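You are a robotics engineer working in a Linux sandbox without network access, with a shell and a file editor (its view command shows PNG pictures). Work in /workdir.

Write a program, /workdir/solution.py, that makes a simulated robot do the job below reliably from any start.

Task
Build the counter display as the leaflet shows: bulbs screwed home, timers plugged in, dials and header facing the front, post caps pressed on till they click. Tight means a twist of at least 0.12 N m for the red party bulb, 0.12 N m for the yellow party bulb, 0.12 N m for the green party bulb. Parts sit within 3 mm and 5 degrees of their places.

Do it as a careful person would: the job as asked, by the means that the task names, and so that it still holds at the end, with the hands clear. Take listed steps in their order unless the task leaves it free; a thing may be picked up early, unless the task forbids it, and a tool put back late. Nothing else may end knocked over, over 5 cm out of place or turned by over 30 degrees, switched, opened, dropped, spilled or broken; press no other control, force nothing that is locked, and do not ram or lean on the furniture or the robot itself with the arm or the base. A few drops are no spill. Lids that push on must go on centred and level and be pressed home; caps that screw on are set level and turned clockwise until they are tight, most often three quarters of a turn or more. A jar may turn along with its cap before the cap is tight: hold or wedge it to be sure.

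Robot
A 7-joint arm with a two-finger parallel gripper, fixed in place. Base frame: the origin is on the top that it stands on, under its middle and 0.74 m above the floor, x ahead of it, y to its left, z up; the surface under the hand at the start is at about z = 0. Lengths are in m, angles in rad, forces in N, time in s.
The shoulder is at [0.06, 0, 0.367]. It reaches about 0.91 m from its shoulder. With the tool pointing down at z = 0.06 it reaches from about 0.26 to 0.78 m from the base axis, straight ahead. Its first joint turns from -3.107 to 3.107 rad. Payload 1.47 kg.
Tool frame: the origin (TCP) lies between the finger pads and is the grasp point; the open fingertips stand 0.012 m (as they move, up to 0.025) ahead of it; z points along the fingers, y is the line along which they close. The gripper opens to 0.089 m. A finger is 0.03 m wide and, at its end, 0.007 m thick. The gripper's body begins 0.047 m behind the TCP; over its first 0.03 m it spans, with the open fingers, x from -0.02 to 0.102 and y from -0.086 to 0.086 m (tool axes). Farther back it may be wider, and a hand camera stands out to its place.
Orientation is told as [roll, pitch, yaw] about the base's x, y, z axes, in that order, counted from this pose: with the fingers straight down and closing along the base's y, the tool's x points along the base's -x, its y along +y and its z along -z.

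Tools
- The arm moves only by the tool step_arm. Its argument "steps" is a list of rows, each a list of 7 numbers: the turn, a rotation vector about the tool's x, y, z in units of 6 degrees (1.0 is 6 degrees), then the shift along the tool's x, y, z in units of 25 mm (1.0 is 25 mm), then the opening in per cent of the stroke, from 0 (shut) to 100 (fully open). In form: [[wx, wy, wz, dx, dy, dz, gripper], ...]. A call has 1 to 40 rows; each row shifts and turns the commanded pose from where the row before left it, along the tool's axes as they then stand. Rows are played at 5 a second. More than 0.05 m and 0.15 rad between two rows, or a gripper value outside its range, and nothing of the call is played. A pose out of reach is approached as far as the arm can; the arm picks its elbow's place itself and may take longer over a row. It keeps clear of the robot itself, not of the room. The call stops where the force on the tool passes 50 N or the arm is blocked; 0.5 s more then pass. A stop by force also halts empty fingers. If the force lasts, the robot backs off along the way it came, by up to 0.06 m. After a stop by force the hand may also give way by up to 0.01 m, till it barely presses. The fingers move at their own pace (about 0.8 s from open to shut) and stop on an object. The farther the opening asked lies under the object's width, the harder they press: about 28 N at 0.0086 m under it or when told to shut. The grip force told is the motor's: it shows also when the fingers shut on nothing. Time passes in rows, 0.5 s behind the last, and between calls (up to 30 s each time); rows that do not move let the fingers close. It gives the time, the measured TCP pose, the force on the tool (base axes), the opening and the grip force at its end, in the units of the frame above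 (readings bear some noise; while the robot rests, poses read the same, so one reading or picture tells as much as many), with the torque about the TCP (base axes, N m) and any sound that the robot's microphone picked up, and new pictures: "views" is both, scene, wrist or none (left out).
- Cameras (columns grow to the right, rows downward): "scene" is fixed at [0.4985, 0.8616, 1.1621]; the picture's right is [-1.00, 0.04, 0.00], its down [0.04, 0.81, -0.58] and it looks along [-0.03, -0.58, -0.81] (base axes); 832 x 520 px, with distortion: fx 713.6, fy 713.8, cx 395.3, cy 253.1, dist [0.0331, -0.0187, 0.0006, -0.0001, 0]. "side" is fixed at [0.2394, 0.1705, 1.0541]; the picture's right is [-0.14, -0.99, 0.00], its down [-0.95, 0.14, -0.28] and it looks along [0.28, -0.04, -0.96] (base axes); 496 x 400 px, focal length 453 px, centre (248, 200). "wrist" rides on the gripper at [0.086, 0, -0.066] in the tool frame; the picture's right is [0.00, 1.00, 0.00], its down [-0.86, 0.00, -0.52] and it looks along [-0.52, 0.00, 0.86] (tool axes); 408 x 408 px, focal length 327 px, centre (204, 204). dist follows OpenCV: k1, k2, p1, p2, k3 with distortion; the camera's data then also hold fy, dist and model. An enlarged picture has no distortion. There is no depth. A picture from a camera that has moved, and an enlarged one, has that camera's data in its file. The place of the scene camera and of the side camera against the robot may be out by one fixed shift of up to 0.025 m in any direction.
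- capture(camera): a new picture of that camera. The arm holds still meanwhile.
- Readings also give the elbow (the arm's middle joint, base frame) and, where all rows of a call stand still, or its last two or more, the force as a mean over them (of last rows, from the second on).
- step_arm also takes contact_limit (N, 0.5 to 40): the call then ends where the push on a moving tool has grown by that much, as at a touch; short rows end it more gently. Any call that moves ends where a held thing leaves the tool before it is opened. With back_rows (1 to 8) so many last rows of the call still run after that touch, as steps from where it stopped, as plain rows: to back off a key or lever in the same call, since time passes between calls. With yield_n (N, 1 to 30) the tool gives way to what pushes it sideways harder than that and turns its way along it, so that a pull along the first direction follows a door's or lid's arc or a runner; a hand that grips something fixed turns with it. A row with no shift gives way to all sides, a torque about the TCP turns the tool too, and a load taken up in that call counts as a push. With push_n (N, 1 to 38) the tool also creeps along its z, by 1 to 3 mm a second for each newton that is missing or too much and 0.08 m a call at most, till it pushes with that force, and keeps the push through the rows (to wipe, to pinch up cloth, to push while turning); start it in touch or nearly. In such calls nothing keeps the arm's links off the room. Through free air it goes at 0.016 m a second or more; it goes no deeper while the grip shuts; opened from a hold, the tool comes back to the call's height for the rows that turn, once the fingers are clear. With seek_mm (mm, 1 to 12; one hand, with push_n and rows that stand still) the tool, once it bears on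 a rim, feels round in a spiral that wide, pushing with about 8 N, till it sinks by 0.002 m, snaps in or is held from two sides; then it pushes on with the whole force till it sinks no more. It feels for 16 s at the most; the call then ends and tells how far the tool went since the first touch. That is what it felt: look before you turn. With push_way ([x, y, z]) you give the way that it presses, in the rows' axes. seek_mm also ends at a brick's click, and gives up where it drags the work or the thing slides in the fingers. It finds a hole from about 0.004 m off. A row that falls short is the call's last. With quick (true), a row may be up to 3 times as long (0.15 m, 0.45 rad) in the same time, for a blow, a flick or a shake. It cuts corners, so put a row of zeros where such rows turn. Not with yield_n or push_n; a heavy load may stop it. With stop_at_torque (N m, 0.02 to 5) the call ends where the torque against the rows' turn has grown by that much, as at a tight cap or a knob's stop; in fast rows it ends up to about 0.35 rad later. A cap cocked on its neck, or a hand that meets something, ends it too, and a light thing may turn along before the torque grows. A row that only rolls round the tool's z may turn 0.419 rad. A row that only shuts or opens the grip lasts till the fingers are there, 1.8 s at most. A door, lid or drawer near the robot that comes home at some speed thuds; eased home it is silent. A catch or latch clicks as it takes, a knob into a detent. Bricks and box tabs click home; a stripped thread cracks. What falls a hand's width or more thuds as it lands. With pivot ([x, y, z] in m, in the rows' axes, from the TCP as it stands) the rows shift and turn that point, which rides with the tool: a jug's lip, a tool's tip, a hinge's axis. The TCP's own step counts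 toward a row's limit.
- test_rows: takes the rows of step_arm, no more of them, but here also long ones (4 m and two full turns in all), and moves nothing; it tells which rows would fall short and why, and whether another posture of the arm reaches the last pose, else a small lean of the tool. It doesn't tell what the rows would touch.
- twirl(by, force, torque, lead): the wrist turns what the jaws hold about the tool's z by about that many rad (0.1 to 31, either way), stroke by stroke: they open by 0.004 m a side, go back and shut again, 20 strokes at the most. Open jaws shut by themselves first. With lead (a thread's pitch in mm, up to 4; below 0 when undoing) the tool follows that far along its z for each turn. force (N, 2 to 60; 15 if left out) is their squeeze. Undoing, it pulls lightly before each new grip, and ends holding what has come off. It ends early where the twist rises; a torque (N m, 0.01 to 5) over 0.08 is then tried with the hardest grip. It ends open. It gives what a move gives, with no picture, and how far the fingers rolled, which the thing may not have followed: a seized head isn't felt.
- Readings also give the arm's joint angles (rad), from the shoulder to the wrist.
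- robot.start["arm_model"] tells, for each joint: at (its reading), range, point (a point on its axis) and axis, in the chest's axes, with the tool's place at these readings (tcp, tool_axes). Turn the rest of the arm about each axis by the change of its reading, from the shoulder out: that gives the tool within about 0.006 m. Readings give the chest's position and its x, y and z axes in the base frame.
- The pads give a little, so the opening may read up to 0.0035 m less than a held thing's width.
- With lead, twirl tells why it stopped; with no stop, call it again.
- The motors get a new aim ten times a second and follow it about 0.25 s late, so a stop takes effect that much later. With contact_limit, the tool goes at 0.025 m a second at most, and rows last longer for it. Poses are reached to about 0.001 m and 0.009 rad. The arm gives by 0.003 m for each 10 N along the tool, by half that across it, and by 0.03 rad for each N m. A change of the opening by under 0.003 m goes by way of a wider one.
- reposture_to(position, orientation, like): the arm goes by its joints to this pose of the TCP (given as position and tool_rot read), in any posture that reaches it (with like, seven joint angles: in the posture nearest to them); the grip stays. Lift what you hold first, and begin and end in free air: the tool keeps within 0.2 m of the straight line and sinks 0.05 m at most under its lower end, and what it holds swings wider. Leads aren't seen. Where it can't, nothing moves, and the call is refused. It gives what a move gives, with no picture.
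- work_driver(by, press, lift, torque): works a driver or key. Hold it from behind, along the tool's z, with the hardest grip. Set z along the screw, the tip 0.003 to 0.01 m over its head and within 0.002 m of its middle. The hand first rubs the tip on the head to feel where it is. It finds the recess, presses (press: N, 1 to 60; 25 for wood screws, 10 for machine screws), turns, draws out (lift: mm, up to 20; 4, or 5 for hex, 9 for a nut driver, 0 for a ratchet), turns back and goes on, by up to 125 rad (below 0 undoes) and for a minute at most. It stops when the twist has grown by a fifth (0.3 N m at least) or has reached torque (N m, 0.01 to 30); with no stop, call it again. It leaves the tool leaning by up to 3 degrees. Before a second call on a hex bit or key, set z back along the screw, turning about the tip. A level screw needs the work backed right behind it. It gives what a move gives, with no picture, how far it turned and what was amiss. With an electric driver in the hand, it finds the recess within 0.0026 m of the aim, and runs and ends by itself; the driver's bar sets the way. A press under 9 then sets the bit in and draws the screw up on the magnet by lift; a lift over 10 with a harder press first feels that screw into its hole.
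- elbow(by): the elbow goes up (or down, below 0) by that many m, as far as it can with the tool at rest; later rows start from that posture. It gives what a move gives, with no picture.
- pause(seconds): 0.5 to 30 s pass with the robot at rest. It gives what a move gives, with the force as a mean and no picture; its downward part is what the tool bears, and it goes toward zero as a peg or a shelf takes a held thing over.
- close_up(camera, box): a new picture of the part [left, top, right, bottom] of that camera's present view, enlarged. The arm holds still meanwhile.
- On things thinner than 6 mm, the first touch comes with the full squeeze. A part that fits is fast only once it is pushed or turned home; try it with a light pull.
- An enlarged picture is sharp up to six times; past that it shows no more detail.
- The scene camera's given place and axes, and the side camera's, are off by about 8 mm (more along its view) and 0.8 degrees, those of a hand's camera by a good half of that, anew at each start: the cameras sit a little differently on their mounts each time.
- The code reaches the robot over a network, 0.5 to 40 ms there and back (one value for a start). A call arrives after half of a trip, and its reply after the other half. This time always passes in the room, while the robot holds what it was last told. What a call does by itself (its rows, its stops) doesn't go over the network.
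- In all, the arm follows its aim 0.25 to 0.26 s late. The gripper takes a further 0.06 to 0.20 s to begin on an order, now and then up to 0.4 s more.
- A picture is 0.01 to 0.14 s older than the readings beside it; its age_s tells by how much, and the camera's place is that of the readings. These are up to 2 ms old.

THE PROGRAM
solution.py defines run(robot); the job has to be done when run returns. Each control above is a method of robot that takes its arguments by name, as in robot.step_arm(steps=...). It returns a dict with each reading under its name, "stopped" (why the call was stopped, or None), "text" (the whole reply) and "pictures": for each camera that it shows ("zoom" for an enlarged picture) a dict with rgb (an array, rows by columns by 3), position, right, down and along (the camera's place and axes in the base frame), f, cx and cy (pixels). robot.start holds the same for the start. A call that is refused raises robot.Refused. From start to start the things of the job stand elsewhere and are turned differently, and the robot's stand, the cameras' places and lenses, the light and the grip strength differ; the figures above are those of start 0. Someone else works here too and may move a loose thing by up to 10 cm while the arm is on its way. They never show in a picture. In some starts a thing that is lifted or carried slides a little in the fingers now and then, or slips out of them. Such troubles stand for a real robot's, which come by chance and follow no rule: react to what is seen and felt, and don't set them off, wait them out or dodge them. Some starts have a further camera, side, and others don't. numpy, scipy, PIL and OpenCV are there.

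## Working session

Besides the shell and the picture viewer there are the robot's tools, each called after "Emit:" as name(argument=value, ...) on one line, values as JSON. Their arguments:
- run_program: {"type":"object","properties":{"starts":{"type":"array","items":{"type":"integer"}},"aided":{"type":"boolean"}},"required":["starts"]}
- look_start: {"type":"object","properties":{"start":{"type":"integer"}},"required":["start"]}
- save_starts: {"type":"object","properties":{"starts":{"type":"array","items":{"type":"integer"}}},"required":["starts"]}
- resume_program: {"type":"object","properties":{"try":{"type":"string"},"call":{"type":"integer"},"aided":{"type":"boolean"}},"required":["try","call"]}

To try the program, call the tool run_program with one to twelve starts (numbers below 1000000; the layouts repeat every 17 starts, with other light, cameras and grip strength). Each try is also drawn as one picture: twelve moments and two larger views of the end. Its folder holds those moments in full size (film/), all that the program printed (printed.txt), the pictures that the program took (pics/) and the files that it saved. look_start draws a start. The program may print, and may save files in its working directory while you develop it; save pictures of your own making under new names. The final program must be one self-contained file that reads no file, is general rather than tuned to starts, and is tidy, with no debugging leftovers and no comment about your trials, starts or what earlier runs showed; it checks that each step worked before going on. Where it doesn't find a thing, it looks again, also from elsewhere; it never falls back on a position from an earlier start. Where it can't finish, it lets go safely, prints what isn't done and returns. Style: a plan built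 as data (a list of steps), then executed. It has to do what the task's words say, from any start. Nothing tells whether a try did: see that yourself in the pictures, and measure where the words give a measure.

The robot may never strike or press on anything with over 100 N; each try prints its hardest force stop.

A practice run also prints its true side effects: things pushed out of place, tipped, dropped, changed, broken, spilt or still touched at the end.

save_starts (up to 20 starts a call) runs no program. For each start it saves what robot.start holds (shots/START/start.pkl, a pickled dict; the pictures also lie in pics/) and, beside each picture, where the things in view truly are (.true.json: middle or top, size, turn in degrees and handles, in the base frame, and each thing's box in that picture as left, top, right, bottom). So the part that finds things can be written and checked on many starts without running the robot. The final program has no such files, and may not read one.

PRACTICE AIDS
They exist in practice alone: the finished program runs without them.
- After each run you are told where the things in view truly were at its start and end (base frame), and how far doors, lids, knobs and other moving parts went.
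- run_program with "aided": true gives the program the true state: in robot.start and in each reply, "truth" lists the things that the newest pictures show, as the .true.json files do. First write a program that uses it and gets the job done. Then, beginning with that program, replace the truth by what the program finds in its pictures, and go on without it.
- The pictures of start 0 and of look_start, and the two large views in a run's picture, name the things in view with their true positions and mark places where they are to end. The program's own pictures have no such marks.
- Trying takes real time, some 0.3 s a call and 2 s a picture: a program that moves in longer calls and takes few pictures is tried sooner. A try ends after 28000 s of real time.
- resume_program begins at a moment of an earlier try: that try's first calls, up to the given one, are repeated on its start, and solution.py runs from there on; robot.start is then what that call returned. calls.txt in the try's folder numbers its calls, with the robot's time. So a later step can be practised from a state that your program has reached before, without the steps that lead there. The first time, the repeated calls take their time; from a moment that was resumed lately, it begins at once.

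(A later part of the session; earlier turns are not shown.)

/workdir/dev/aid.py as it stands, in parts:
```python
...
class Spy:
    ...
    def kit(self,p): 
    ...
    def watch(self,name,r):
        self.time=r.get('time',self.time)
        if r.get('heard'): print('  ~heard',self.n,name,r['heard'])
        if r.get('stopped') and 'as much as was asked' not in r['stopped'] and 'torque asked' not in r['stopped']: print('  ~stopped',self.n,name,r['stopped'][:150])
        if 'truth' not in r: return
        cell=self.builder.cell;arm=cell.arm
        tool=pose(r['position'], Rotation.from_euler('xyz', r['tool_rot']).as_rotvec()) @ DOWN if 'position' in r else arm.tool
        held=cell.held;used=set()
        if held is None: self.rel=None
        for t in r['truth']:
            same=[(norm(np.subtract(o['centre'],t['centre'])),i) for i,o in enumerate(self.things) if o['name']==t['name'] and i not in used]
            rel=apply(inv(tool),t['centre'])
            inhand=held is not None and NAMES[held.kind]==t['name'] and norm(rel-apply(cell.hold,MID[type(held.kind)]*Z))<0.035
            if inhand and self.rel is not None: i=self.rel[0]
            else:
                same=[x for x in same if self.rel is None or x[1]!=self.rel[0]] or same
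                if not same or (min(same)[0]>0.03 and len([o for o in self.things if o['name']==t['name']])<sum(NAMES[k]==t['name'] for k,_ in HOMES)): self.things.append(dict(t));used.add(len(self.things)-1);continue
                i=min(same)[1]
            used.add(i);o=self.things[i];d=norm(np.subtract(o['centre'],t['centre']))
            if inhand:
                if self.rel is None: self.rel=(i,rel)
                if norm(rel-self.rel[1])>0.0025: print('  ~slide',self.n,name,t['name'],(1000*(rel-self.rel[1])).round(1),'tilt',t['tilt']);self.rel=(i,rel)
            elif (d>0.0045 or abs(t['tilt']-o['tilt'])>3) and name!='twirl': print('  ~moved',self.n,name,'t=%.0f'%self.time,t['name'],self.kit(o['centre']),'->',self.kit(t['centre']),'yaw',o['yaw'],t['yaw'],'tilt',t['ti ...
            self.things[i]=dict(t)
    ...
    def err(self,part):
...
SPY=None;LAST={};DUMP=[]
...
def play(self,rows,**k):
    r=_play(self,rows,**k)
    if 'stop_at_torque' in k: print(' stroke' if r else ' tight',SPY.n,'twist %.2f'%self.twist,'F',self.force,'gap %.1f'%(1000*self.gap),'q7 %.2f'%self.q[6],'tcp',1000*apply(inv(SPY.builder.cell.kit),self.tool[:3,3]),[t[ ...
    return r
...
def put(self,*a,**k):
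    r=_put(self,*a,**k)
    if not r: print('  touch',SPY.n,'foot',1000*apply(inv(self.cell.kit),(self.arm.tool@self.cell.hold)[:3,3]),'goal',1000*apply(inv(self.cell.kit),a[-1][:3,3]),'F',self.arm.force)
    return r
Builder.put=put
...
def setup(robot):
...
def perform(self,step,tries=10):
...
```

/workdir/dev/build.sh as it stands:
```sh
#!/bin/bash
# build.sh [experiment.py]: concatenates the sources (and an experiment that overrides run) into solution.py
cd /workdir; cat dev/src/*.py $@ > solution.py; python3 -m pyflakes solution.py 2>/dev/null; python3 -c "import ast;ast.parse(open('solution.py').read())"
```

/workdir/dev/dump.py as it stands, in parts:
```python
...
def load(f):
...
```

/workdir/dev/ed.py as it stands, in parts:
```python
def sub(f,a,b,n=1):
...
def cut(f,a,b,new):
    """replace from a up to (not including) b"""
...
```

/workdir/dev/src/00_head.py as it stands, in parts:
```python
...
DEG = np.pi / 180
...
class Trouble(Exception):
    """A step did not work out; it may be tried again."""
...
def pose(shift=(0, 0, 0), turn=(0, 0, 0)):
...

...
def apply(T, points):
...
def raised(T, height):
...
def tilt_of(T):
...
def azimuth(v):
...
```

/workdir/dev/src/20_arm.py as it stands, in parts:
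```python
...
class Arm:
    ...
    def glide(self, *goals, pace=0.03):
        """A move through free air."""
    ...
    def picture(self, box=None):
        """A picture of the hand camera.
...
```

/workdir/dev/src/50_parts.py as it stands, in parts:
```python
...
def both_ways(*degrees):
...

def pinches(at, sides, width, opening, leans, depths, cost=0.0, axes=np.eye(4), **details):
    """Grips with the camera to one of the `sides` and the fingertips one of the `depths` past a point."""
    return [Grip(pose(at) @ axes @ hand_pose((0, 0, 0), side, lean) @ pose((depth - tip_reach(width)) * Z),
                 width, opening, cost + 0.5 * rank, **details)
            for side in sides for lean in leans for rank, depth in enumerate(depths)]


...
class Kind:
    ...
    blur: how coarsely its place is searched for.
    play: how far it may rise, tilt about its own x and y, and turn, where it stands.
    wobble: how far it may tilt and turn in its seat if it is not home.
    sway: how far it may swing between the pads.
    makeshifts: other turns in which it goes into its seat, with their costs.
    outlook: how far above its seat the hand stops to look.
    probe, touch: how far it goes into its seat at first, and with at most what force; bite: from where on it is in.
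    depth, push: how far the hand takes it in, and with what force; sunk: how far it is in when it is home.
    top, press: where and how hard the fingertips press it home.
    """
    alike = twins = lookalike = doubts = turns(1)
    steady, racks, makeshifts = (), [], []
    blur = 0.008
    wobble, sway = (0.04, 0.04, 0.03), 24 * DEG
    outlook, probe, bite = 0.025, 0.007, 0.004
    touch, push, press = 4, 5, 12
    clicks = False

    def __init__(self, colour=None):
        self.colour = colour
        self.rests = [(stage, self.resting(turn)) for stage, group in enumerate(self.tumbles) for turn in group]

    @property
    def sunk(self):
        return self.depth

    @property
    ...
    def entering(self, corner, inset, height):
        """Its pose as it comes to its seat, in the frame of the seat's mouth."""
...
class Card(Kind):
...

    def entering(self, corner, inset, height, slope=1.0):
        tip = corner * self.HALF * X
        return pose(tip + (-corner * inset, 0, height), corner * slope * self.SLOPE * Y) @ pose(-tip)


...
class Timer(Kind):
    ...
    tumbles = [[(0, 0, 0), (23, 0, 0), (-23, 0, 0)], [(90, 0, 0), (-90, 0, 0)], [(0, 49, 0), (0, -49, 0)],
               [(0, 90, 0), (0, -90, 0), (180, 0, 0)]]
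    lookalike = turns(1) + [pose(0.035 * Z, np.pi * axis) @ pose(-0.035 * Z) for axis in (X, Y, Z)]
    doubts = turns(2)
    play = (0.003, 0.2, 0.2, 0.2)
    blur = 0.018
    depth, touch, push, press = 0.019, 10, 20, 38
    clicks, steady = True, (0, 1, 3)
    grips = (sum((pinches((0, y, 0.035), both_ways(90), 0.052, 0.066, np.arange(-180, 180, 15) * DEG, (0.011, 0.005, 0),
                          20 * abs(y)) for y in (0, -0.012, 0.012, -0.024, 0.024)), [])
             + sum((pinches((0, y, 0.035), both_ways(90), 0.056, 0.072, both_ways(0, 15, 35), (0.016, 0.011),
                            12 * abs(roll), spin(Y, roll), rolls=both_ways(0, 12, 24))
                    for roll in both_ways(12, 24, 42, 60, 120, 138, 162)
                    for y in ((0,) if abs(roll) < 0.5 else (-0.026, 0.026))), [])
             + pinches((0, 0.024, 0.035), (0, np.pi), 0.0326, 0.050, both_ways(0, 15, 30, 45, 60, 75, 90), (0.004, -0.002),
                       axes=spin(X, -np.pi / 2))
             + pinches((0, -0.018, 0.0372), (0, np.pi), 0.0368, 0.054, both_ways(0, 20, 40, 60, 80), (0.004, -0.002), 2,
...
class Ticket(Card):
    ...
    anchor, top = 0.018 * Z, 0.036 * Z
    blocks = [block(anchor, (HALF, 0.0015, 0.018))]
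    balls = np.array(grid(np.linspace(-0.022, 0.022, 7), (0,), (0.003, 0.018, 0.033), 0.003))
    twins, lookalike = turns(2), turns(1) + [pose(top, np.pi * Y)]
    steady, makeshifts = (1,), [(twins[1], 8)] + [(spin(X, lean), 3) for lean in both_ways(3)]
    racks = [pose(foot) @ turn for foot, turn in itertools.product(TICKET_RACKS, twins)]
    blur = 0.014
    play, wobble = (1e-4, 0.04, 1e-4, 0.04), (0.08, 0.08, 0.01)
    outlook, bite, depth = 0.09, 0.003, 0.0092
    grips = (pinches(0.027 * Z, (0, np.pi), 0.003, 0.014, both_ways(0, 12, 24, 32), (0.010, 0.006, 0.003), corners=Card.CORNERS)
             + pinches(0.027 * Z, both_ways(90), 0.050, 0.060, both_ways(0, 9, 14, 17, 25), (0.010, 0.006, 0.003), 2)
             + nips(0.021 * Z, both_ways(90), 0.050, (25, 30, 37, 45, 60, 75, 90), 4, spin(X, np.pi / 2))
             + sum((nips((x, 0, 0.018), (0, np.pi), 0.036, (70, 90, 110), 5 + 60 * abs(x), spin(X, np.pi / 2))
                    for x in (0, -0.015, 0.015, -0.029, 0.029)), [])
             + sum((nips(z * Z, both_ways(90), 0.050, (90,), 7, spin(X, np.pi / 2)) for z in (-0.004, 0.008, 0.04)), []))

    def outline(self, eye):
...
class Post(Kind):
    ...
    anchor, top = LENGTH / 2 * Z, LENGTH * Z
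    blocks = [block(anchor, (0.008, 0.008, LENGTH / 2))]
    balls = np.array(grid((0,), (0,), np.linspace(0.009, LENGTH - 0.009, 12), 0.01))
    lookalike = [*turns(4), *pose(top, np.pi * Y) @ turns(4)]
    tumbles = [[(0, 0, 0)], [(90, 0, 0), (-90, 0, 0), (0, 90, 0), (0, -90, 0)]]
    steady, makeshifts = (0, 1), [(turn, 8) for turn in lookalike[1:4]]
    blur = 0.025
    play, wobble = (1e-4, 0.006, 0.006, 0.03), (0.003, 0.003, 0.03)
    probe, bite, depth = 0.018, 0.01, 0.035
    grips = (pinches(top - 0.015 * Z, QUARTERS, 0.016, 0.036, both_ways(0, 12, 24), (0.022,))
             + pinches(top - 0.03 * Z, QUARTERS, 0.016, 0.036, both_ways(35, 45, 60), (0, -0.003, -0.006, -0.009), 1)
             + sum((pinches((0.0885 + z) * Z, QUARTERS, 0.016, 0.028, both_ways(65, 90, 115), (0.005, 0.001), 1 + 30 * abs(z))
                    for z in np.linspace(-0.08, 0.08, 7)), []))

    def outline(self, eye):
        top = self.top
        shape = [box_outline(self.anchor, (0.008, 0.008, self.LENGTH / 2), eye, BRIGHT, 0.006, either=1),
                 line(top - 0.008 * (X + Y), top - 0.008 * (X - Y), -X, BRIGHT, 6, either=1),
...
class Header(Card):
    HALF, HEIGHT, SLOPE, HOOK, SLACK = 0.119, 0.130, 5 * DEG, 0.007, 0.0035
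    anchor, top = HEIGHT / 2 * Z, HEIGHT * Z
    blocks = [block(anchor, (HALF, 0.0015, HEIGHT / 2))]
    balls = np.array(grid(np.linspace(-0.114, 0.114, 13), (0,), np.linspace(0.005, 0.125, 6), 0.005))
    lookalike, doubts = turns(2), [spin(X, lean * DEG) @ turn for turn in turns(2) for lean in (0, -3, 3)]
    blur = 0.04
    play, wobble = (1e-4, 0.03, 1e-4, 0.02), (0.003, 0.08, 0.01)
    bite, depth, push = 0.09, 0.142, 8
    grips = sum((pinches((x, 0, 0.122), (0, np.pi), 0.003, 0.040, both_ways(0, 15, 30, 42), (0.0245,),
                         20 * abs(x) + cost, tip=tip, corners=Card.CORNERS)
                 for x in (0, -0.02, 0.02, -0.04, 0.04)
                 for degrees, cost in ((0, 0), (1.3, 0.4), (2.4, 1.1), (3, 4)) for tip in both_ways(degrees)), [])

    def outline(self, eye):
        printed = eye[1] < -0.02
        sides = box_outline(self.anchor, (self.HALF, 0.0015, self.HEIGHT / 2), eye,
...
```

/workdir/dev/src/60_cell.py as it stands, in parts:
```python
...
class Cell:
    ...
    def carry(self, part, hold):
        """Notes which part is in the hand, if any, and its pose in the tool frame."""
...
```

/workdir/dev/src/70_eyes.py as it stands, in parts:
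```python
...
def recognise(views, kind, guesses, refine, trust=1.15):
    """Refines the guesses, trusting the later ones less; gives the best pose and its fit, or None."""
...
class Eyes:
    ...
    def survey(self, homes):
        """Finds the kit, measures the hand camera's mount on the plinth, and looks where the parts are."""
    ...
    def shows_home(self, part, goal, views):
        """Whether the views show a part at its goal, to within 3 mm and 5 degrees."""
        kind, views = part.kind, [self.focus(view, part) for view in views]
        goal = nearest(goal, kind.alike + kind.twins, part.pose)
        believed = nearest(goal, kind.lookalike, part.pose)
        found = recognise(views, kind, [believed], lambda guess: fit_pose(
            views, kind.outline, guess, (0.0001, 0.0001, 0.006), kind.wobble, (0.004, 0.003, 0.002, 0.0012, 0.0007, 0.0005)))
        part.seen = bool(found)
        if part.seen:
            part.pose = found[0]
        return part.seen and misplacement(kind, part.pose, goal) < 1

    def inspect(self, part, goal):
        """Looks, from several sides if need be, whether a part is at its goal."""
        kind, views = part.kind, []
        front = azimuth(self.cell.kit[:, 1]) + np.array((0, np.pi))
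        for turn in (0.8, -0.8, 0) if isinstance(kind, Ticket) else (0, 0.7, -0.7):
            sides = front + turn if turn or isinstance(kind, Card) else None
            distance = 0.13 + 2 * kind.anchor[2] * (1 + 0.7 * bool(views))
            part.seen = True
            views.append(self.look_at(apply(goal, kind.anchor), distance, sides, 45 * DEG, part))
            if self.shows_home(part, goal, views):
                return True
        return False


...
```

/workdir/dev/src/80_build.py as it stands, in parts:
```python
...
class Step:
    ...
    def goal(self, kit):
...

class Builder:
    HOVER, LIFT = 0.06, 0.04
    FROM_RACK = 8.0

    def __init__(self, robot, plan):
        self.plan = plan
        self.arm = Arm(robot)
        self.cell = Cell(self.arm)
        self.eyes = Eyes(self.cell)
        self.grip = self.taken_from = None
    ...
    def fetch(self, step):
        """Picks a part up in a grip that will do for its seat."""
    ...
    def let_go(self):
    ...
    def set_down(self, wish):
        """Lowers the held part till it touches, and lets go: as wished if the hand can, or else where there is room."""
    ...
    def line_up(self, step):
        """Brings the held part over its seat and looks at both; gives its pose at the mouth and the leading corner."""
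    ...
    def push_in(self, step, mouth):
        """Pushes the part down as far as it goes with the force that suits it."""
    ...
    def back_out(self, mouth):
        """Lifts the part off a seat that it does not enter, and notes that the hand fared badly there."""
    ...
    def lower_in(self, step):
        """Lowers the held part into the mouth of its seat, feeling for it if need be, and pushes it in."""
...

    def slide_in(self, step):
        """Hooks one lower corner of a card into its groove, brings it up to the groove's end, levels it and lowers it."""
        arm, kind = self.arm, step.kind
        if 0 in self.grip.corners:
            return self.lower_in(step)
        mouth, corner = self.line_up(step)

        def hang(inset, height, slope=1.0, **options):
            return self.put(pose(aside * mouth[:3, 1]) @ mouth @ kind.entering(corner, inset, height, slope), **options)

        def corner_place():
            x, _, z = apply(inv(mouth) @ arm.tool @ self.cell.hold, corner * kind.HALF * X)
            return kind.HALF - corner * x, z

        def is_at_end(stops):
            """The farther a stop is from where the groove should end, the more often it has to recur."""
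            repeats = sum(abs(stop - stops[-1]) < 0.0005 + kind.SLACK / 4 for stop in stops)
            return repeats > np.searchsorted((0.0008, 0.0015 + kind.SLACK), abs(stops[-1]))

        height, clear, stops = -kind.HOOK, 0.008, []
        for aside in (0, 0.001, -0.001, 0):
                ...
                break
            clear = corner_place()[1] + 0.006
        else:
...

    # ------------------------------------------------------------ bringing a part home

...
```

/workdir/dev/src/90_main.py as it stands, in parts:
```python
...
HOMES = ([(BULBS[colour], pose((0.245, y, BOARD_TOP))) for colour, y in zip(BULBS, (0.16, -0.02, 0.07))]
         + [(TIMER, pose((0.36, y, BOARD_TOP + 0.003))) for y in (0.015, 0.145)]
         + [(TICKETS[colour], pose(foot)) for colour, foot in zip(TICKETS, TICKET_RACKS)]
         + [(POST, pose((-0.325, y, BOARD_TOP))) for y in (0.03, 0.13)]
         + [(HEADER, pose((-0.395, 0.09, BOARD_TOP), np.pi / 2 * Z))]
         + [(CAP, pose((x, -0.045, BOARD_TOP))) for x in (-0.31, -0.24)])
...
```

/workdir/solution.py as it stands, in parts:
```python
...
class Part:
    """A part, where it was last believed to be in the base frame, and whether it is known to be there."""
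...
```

```bash
cd /workdir/dev; cat > /tmp/e1.py <<'EOF'
from ed import *
cut('8','    def slide_in(self, step):','    # ------------------------------------------------------------ bringing a part home','''    def slide_in(self, step):
        """Works a card into its grooves corner by corner, and pushes it in."""
        if 0 in self.grip.corners:
            return self.lower_in(step)
        mouth, corner = self.line_up(step)
        entry = CardEntry(self, mouth, corner)
        entry.hook()
        if entry.find_end() and entry.level():
            self.push_in(step, mouth)
            if self.sunk(mouth) > step.kind.bite:
                step.state = 'home'
                return self.let_go()
        self.back_out(mouth)
        self.set_down(self.taken_from)
        raise Trouble('it does not find its groove')

''')
sub('8','class Builder:\n','''class CardEntry:
    """Hooks one lower corner of the held card into its groove, brings it up to the groove's end, and levels the card.

    All that is done gently, since a push on one corner turns a long card in the fingers.
    """
    ASIDES, INSET = (0, 0.001, -0.001, 0.002, -0.002, 0), 0.004

    def __init__(self, builder, mouth, corner):
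        self.builder, self.cell, self.kind = builder, builder.cell, builder.cell.held.kind
        self.mouth, self.corner = mouth, corner
        self.aside, self.inset, self.height = 0, self.INSET, -self.kind.HOOK

    def hang(self, inset, height, slope=1.0, skew=0.0, **options):
        T = self.mouth @ pose(self.aside * Y) @ self.kind.entering(self.corner, inset, height, slope, skew)
        return self.builder.put(T, **options)

    def corner_place(self):
        """How far the leading corner is short of the groove's end, and how far above its mouth."""
        x, _, z = apply(inv(self.mouth) @ self.cell.arm.tool @ self.cell.hold, self.corner * self.kind.HALF * X)
        return self.kind.HALF - self.corner * x, z

    def hook(self):
        """A corner that is stopped wherever it is tried has met the groove's bottom: the card hangs that much lower."""
        cell, kind, clear = self.cell, self.kind, 3 * self.kind.HOOK
        for self.aside in self.ASIDES:
            if (self.hang(self.inset, clear, pace=0.005, contact_limit=5)
                    and self.hang(self.inset, self.height, pace=0.0004 * kind.touch, contact_limit=kind.touch)):
                return
            clear = self.corner_place()[1] + 0.006
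        slide = self.corner_place()[1] + kind.depth
        if slide < 0.02:
            cell.carry(cell.held, inv(cell.arm.tool) @ raised(cell.arm.tool @ cell.hold, -slide))
        self.height = self.corner_place()[1] + 0.004
        self.hang(self.inset, self.height)

    def find_end(self):
        """The farther a stop is from where the groove should end, the more often it has to recur."""
        slack, stops = self.kind.SLACK, []
        for force in np.arange(1.6, 3.7, 0.4):
            if self.hang(-0.007 - 2 * slack, self.height, pace=0.0007, contact_limit=force):
                break
            self.inset = self.corner_place()[0] + slack
            stops.append(self.inset)
            repeats = sum(abs(stop - self.inset) < 0.0005 + slack / 4 for stop in stops)
            if repeats > np.searchsorted((0.0008, 0.0015 + slack), abs(self.inset)):
                return True
        return False

    def level(self):
        """Brings the other corner down; True once both are well in."""
        kind = self.kind
        for skew in self.ASIDES:
            self.hang(self.inset, self.height, 0.7, skew, turn=kind.SLOPE / 10, contact_limit=5)
            if self.hang(self.inset, self.height, 0, skew, turn=kind.SLOPE / 20, contact_limit=5, stop_at_torque=0.15):
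                self.hang(self.inset, -kind.probe, 0, skew, pace=0.002, contact_limit=4)
                return self.builder.sunk(self.mouth) > kind.probe / 3
        return False


class Builder:
''')
sub('5','''    def entering(self, corner, inset, height, slope=1.0):
        tip = corner * self.HALF * X
        return pose(tip + (-corner * inset, 0, height), corner * slope * self.SLOPE * Y) @ pose(-tip)
''','''    def entering(self, corner, inset, height, slope=1.0, skew=0.0):
        """`slope` is a share of the full one; `skew` is how far the other corner is aside."""
        tip, turn = corner * self.HALF * X, (0, corner * slope * self.SLOPE, skew / 2 / self.HALF)
        return pose(tip + (-corner * inset, 0, height), turn) @ pose(-tip)
''')
sub('5','outlook, bite, depth = 0.09, 0.003, 0.0092','outlook, probe, bite, depth, touch = 0.09, 0.0062, 0.003, 0.0092, 3.5\n    sights = (FACES + 0.8, FACES - 0.8, FACES)')
sub('5','    bite, depth, push = 0.09, 0.142, 8','    probe, bite, depth, touch, push = 0.024, 0.09, 0.142, 1.7, 8\n    sights = (FACES, FACES + 0.7, FACES - 0.7)')
sub('5','    probe, bite, depth = 0.018, 0.01, 0.035','    probe, bite, depth = 0.018, 0.01, 0.035\n    sights = (both_ways(0, 25, 50), np.array([2.1]), np.array([-2.1]))')
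sub('5','''    top, press: where''','''    sights: the sides, in its own frame, from which it is looked at in its seat, one choice of them after another.
    top, press: where''')
sub('5','''    clicks = False

    def __init__''','''    sights = (np.arange(24) * 15 * DEG, FACES + 0.7, FACES - 0.7)
    clicks = False

    def __init__''')
sub('5','''def pinches(''','''FACES = both_ways(90)


def pinches(''')
sub('7','''        found = recognise(views, kind, [believed], lambda''','''        found = recognise(views, kind, believed @ np.array(kind.lookalike), lambda''')
cut('7','''        front = azimuth(self.cell.kit[:, 1])''','''            distance = 0.13''','''        for sides in azimuth(goal[:, 0]) + np.array(kind.sights, object):
''')
sub('7','for sides in azimuth(goal[:, 0]) + np.array(kind.sights, object):','for sides in kind.sights:')
sub('7','apply(goal, kind.anchor), distance, sides, 45 * DEG, part)','apply(goal, kind.anchor), distance, azimuth(goal[:, 0]) + sides, 45 * DEG, part)')
sub('aid',"    if 'stop_at_torque' in k: print","    if k.get('stop_at_torque')==0.2: print")
sub('aid',"'F',self.arm.force)\n","'F',self.cell.kit[:3,:3].T@self.arm.force,'M',100*self.cell.kit[:3,:3].T@SPY.last['ft_torque'],'T' if 'torque' in str(self.arm.stopped) else '')\n")
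sub('aid',"        self.time=r.get('time',self.time)\n","        self.time=r.get('time',self.time)\n        if 'ft_torque' in r: self.last=r\n")
EOF
PYTHONPATH=. python3 /tmp/e1.py; grep -n "both_ways(90)" src/*.py | wc -l; sed -i 's/0.035), both_ways(90),/0.035), FACES,/' src/50_parts.py; git diff 2>/dev/null | head -0; sed -i 's/0.035), FACES,/0.035), both_ways(90),/' src/50_parts.py
cat > exp_hdr.py <<'EOF'

def run(robot):
    b=setup(robot);plan=b.plan;cell=b.cell
    b.eyes.survey([(s.kind,s.goal(np.eye(4))) for s in plan[:10]]+HOMES[10:])
    for p,s in zip(cell.parts[:10],plan): p.fitted=True;s.part=p;s.state='done'
    step=plan[10]
    def state(tag):
        t=[t for t in SPY.things if 'header' in t['name']][0];cell.held.pose=b.arm.tool@cell.hold
        print('   >',tag,SPY.n,SPY.err(cell.held),'M',100*cell.kit[:3,:3].T@SPY.last['ft_torque'],'grip',SPY.last['grasp_force']);return abs(t['tilt']-tilt_of(cell.held.pose)/DEG)
    for dy,dyaw in ((0,0),(1,0),(-1,0),(2,0),(-2,0),(3,0),(0,1.5),(0,-1.5),(1.5,-1.5),(-1.5,1.5)):
        try:
            if not cell.held: b.fetch(step)
            mouth,corner=b.line_up(step)
            mouth=mouth@pose(dy*.001*Y,dyaw*.001/.119*Z)
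            print('TRY',dy,dyaw,'corner',corner)
            e=CardEntry(b,mouth,corner);e.hook();b.arm.picture();state('hooked aside %.0f'%(1000*e.aside))
            ok=e.find_end() and e.level();b.arm.picture();bad=state('level %s inset %.1f sunk %.1f'%(ok,1000*e.inset,1000*b.sunk(mouth)))
            b.arm.glide(raised(b.arm.tool, max(b.sunk(mouth), 0) + 0.025), pace=0.008)
            if bad>1.2 or not ok: b.set_down(b.taken_from)
        except Trouble as t: print('TROUBLE',t);break
    b.perform(step)
    for i in (8,9): print(b.eyes.inspect(cell.parts[i],plan[i].goal(cell.kit)))
EOF
cd ..; bash dev/build.sh dev/aid.py dev/exp_hdr.py
```

```text
6
```

Emit:
resume_program(try="037_start113", call=368, aided=true)

```text
start 113: the program crashed; ended at 738 s after 7 calls; force stops 0; side effects: none; picture: runs/039_start113/film.png
truly, at the start (base frame, m): grooved post middle [0.658, 0.254, 0.098], turned -135.0 degrees; grooved post middle [0.729, 0.183, 0.098], turned -135.0 degrees; header board middle [0.75, 0.261, 0.074], turned -45.0 degrees; red price ticket middle [0.662, 0.137, 0.027], turned -135.0 degrees; yellow price ticket middle [0.711, 0.088, 0.027], turned -135.0 degrees; green price ticket middle [0.612, 0.187, 0.027], turned -135.0 degrees; post cap middle [0.595, 0.296, 0.018], turned -135.0 degrees; post cap middle [0.545, 0.247, 0.018], turned -135.0 degrees; red party bulb middle [0.347, -0.241, 0.048], turned -135.0 degrees; yellow party bulb middle [0.22, -0.114, 0.048], turned -135.0 degrees; green party bulb middle [0.294, -0.16, 0.048], turned 15.0 degrees; dial timer middle [0.163, -0.22, 0.04], turned -135.0 degrees; dial timer middle [0.255, -0.314, 0.038], turned 140.0 degrees; display plinth middle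 [0.407, 0.045, 0.04], turned -135.0 degrees; display kit board middle [0.457, -0.004, 0.019], turned -135.0 degrees; shipping label middle [0.784, 0.44, 0.075], turned -135.0 degrees
truly, at the end (base frame, m): grooved post middle [0.538, 0.084, 0.124], turned -135.0 degrees; grooved post middle [0.369, -0.086, 0.124], turned 45.0 degrees; header board middle [0.75, 0.261, 0.074], turned -45.0 degrees; red price ticket middle [0.41, 0.143, 0.053], turned -135.0 degrees; yellow price ticket middle [0.359, 0.092, 0.053], turned -135.0 degrees; green price ticket middle [0.309, 0.041, 0.053], turned -135.0 degrees; post cap middle [0.595, 0.296, 0.018], turned -135.0 degrees; post cap middle [0.545, 0.247, 0.018], turned -135.0 degrees; red party bulb middle [0.461, 0.093, 0.083], turned -73.0 degrees; yellow party bulb middle [0.41, 0.042, 0.083], turned -103.0 degrees; green party bulb middle [0.359, -0.009, 0.083], turned 48.0 degrees; dial timer middle [0.496, 0.167, 0.066], turned -135.0 degrees; dial timer middle [0.287, -0.043, 0.066], turned -135.0 degrees; display plinth middle [0.406, 0.045, 0.04], turned -135.0 degrees; display kit board middle [0.457, -0.004, 0.019], turned -135.0 degrees
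Traceback (most recent call last):
  File "solution.py", line 2551, in run
    b.eyes.survey([(s.kind,s.goal(np.eye(4))) for s in plan[:10]]+HOMES[10:])
    ~~~~~~~~~~~~~^^^^^^^^^^^^^^^^^^^^^^^^^^^^^^^^^^^^^^^^^^^^^^^^^^^^^^^^^^^^
  File "solution.py", line 1590, in survey
    raise Trouble('the plinth is not to be seen')
<run_path>.Trouble: the plinth is not to be seen
```

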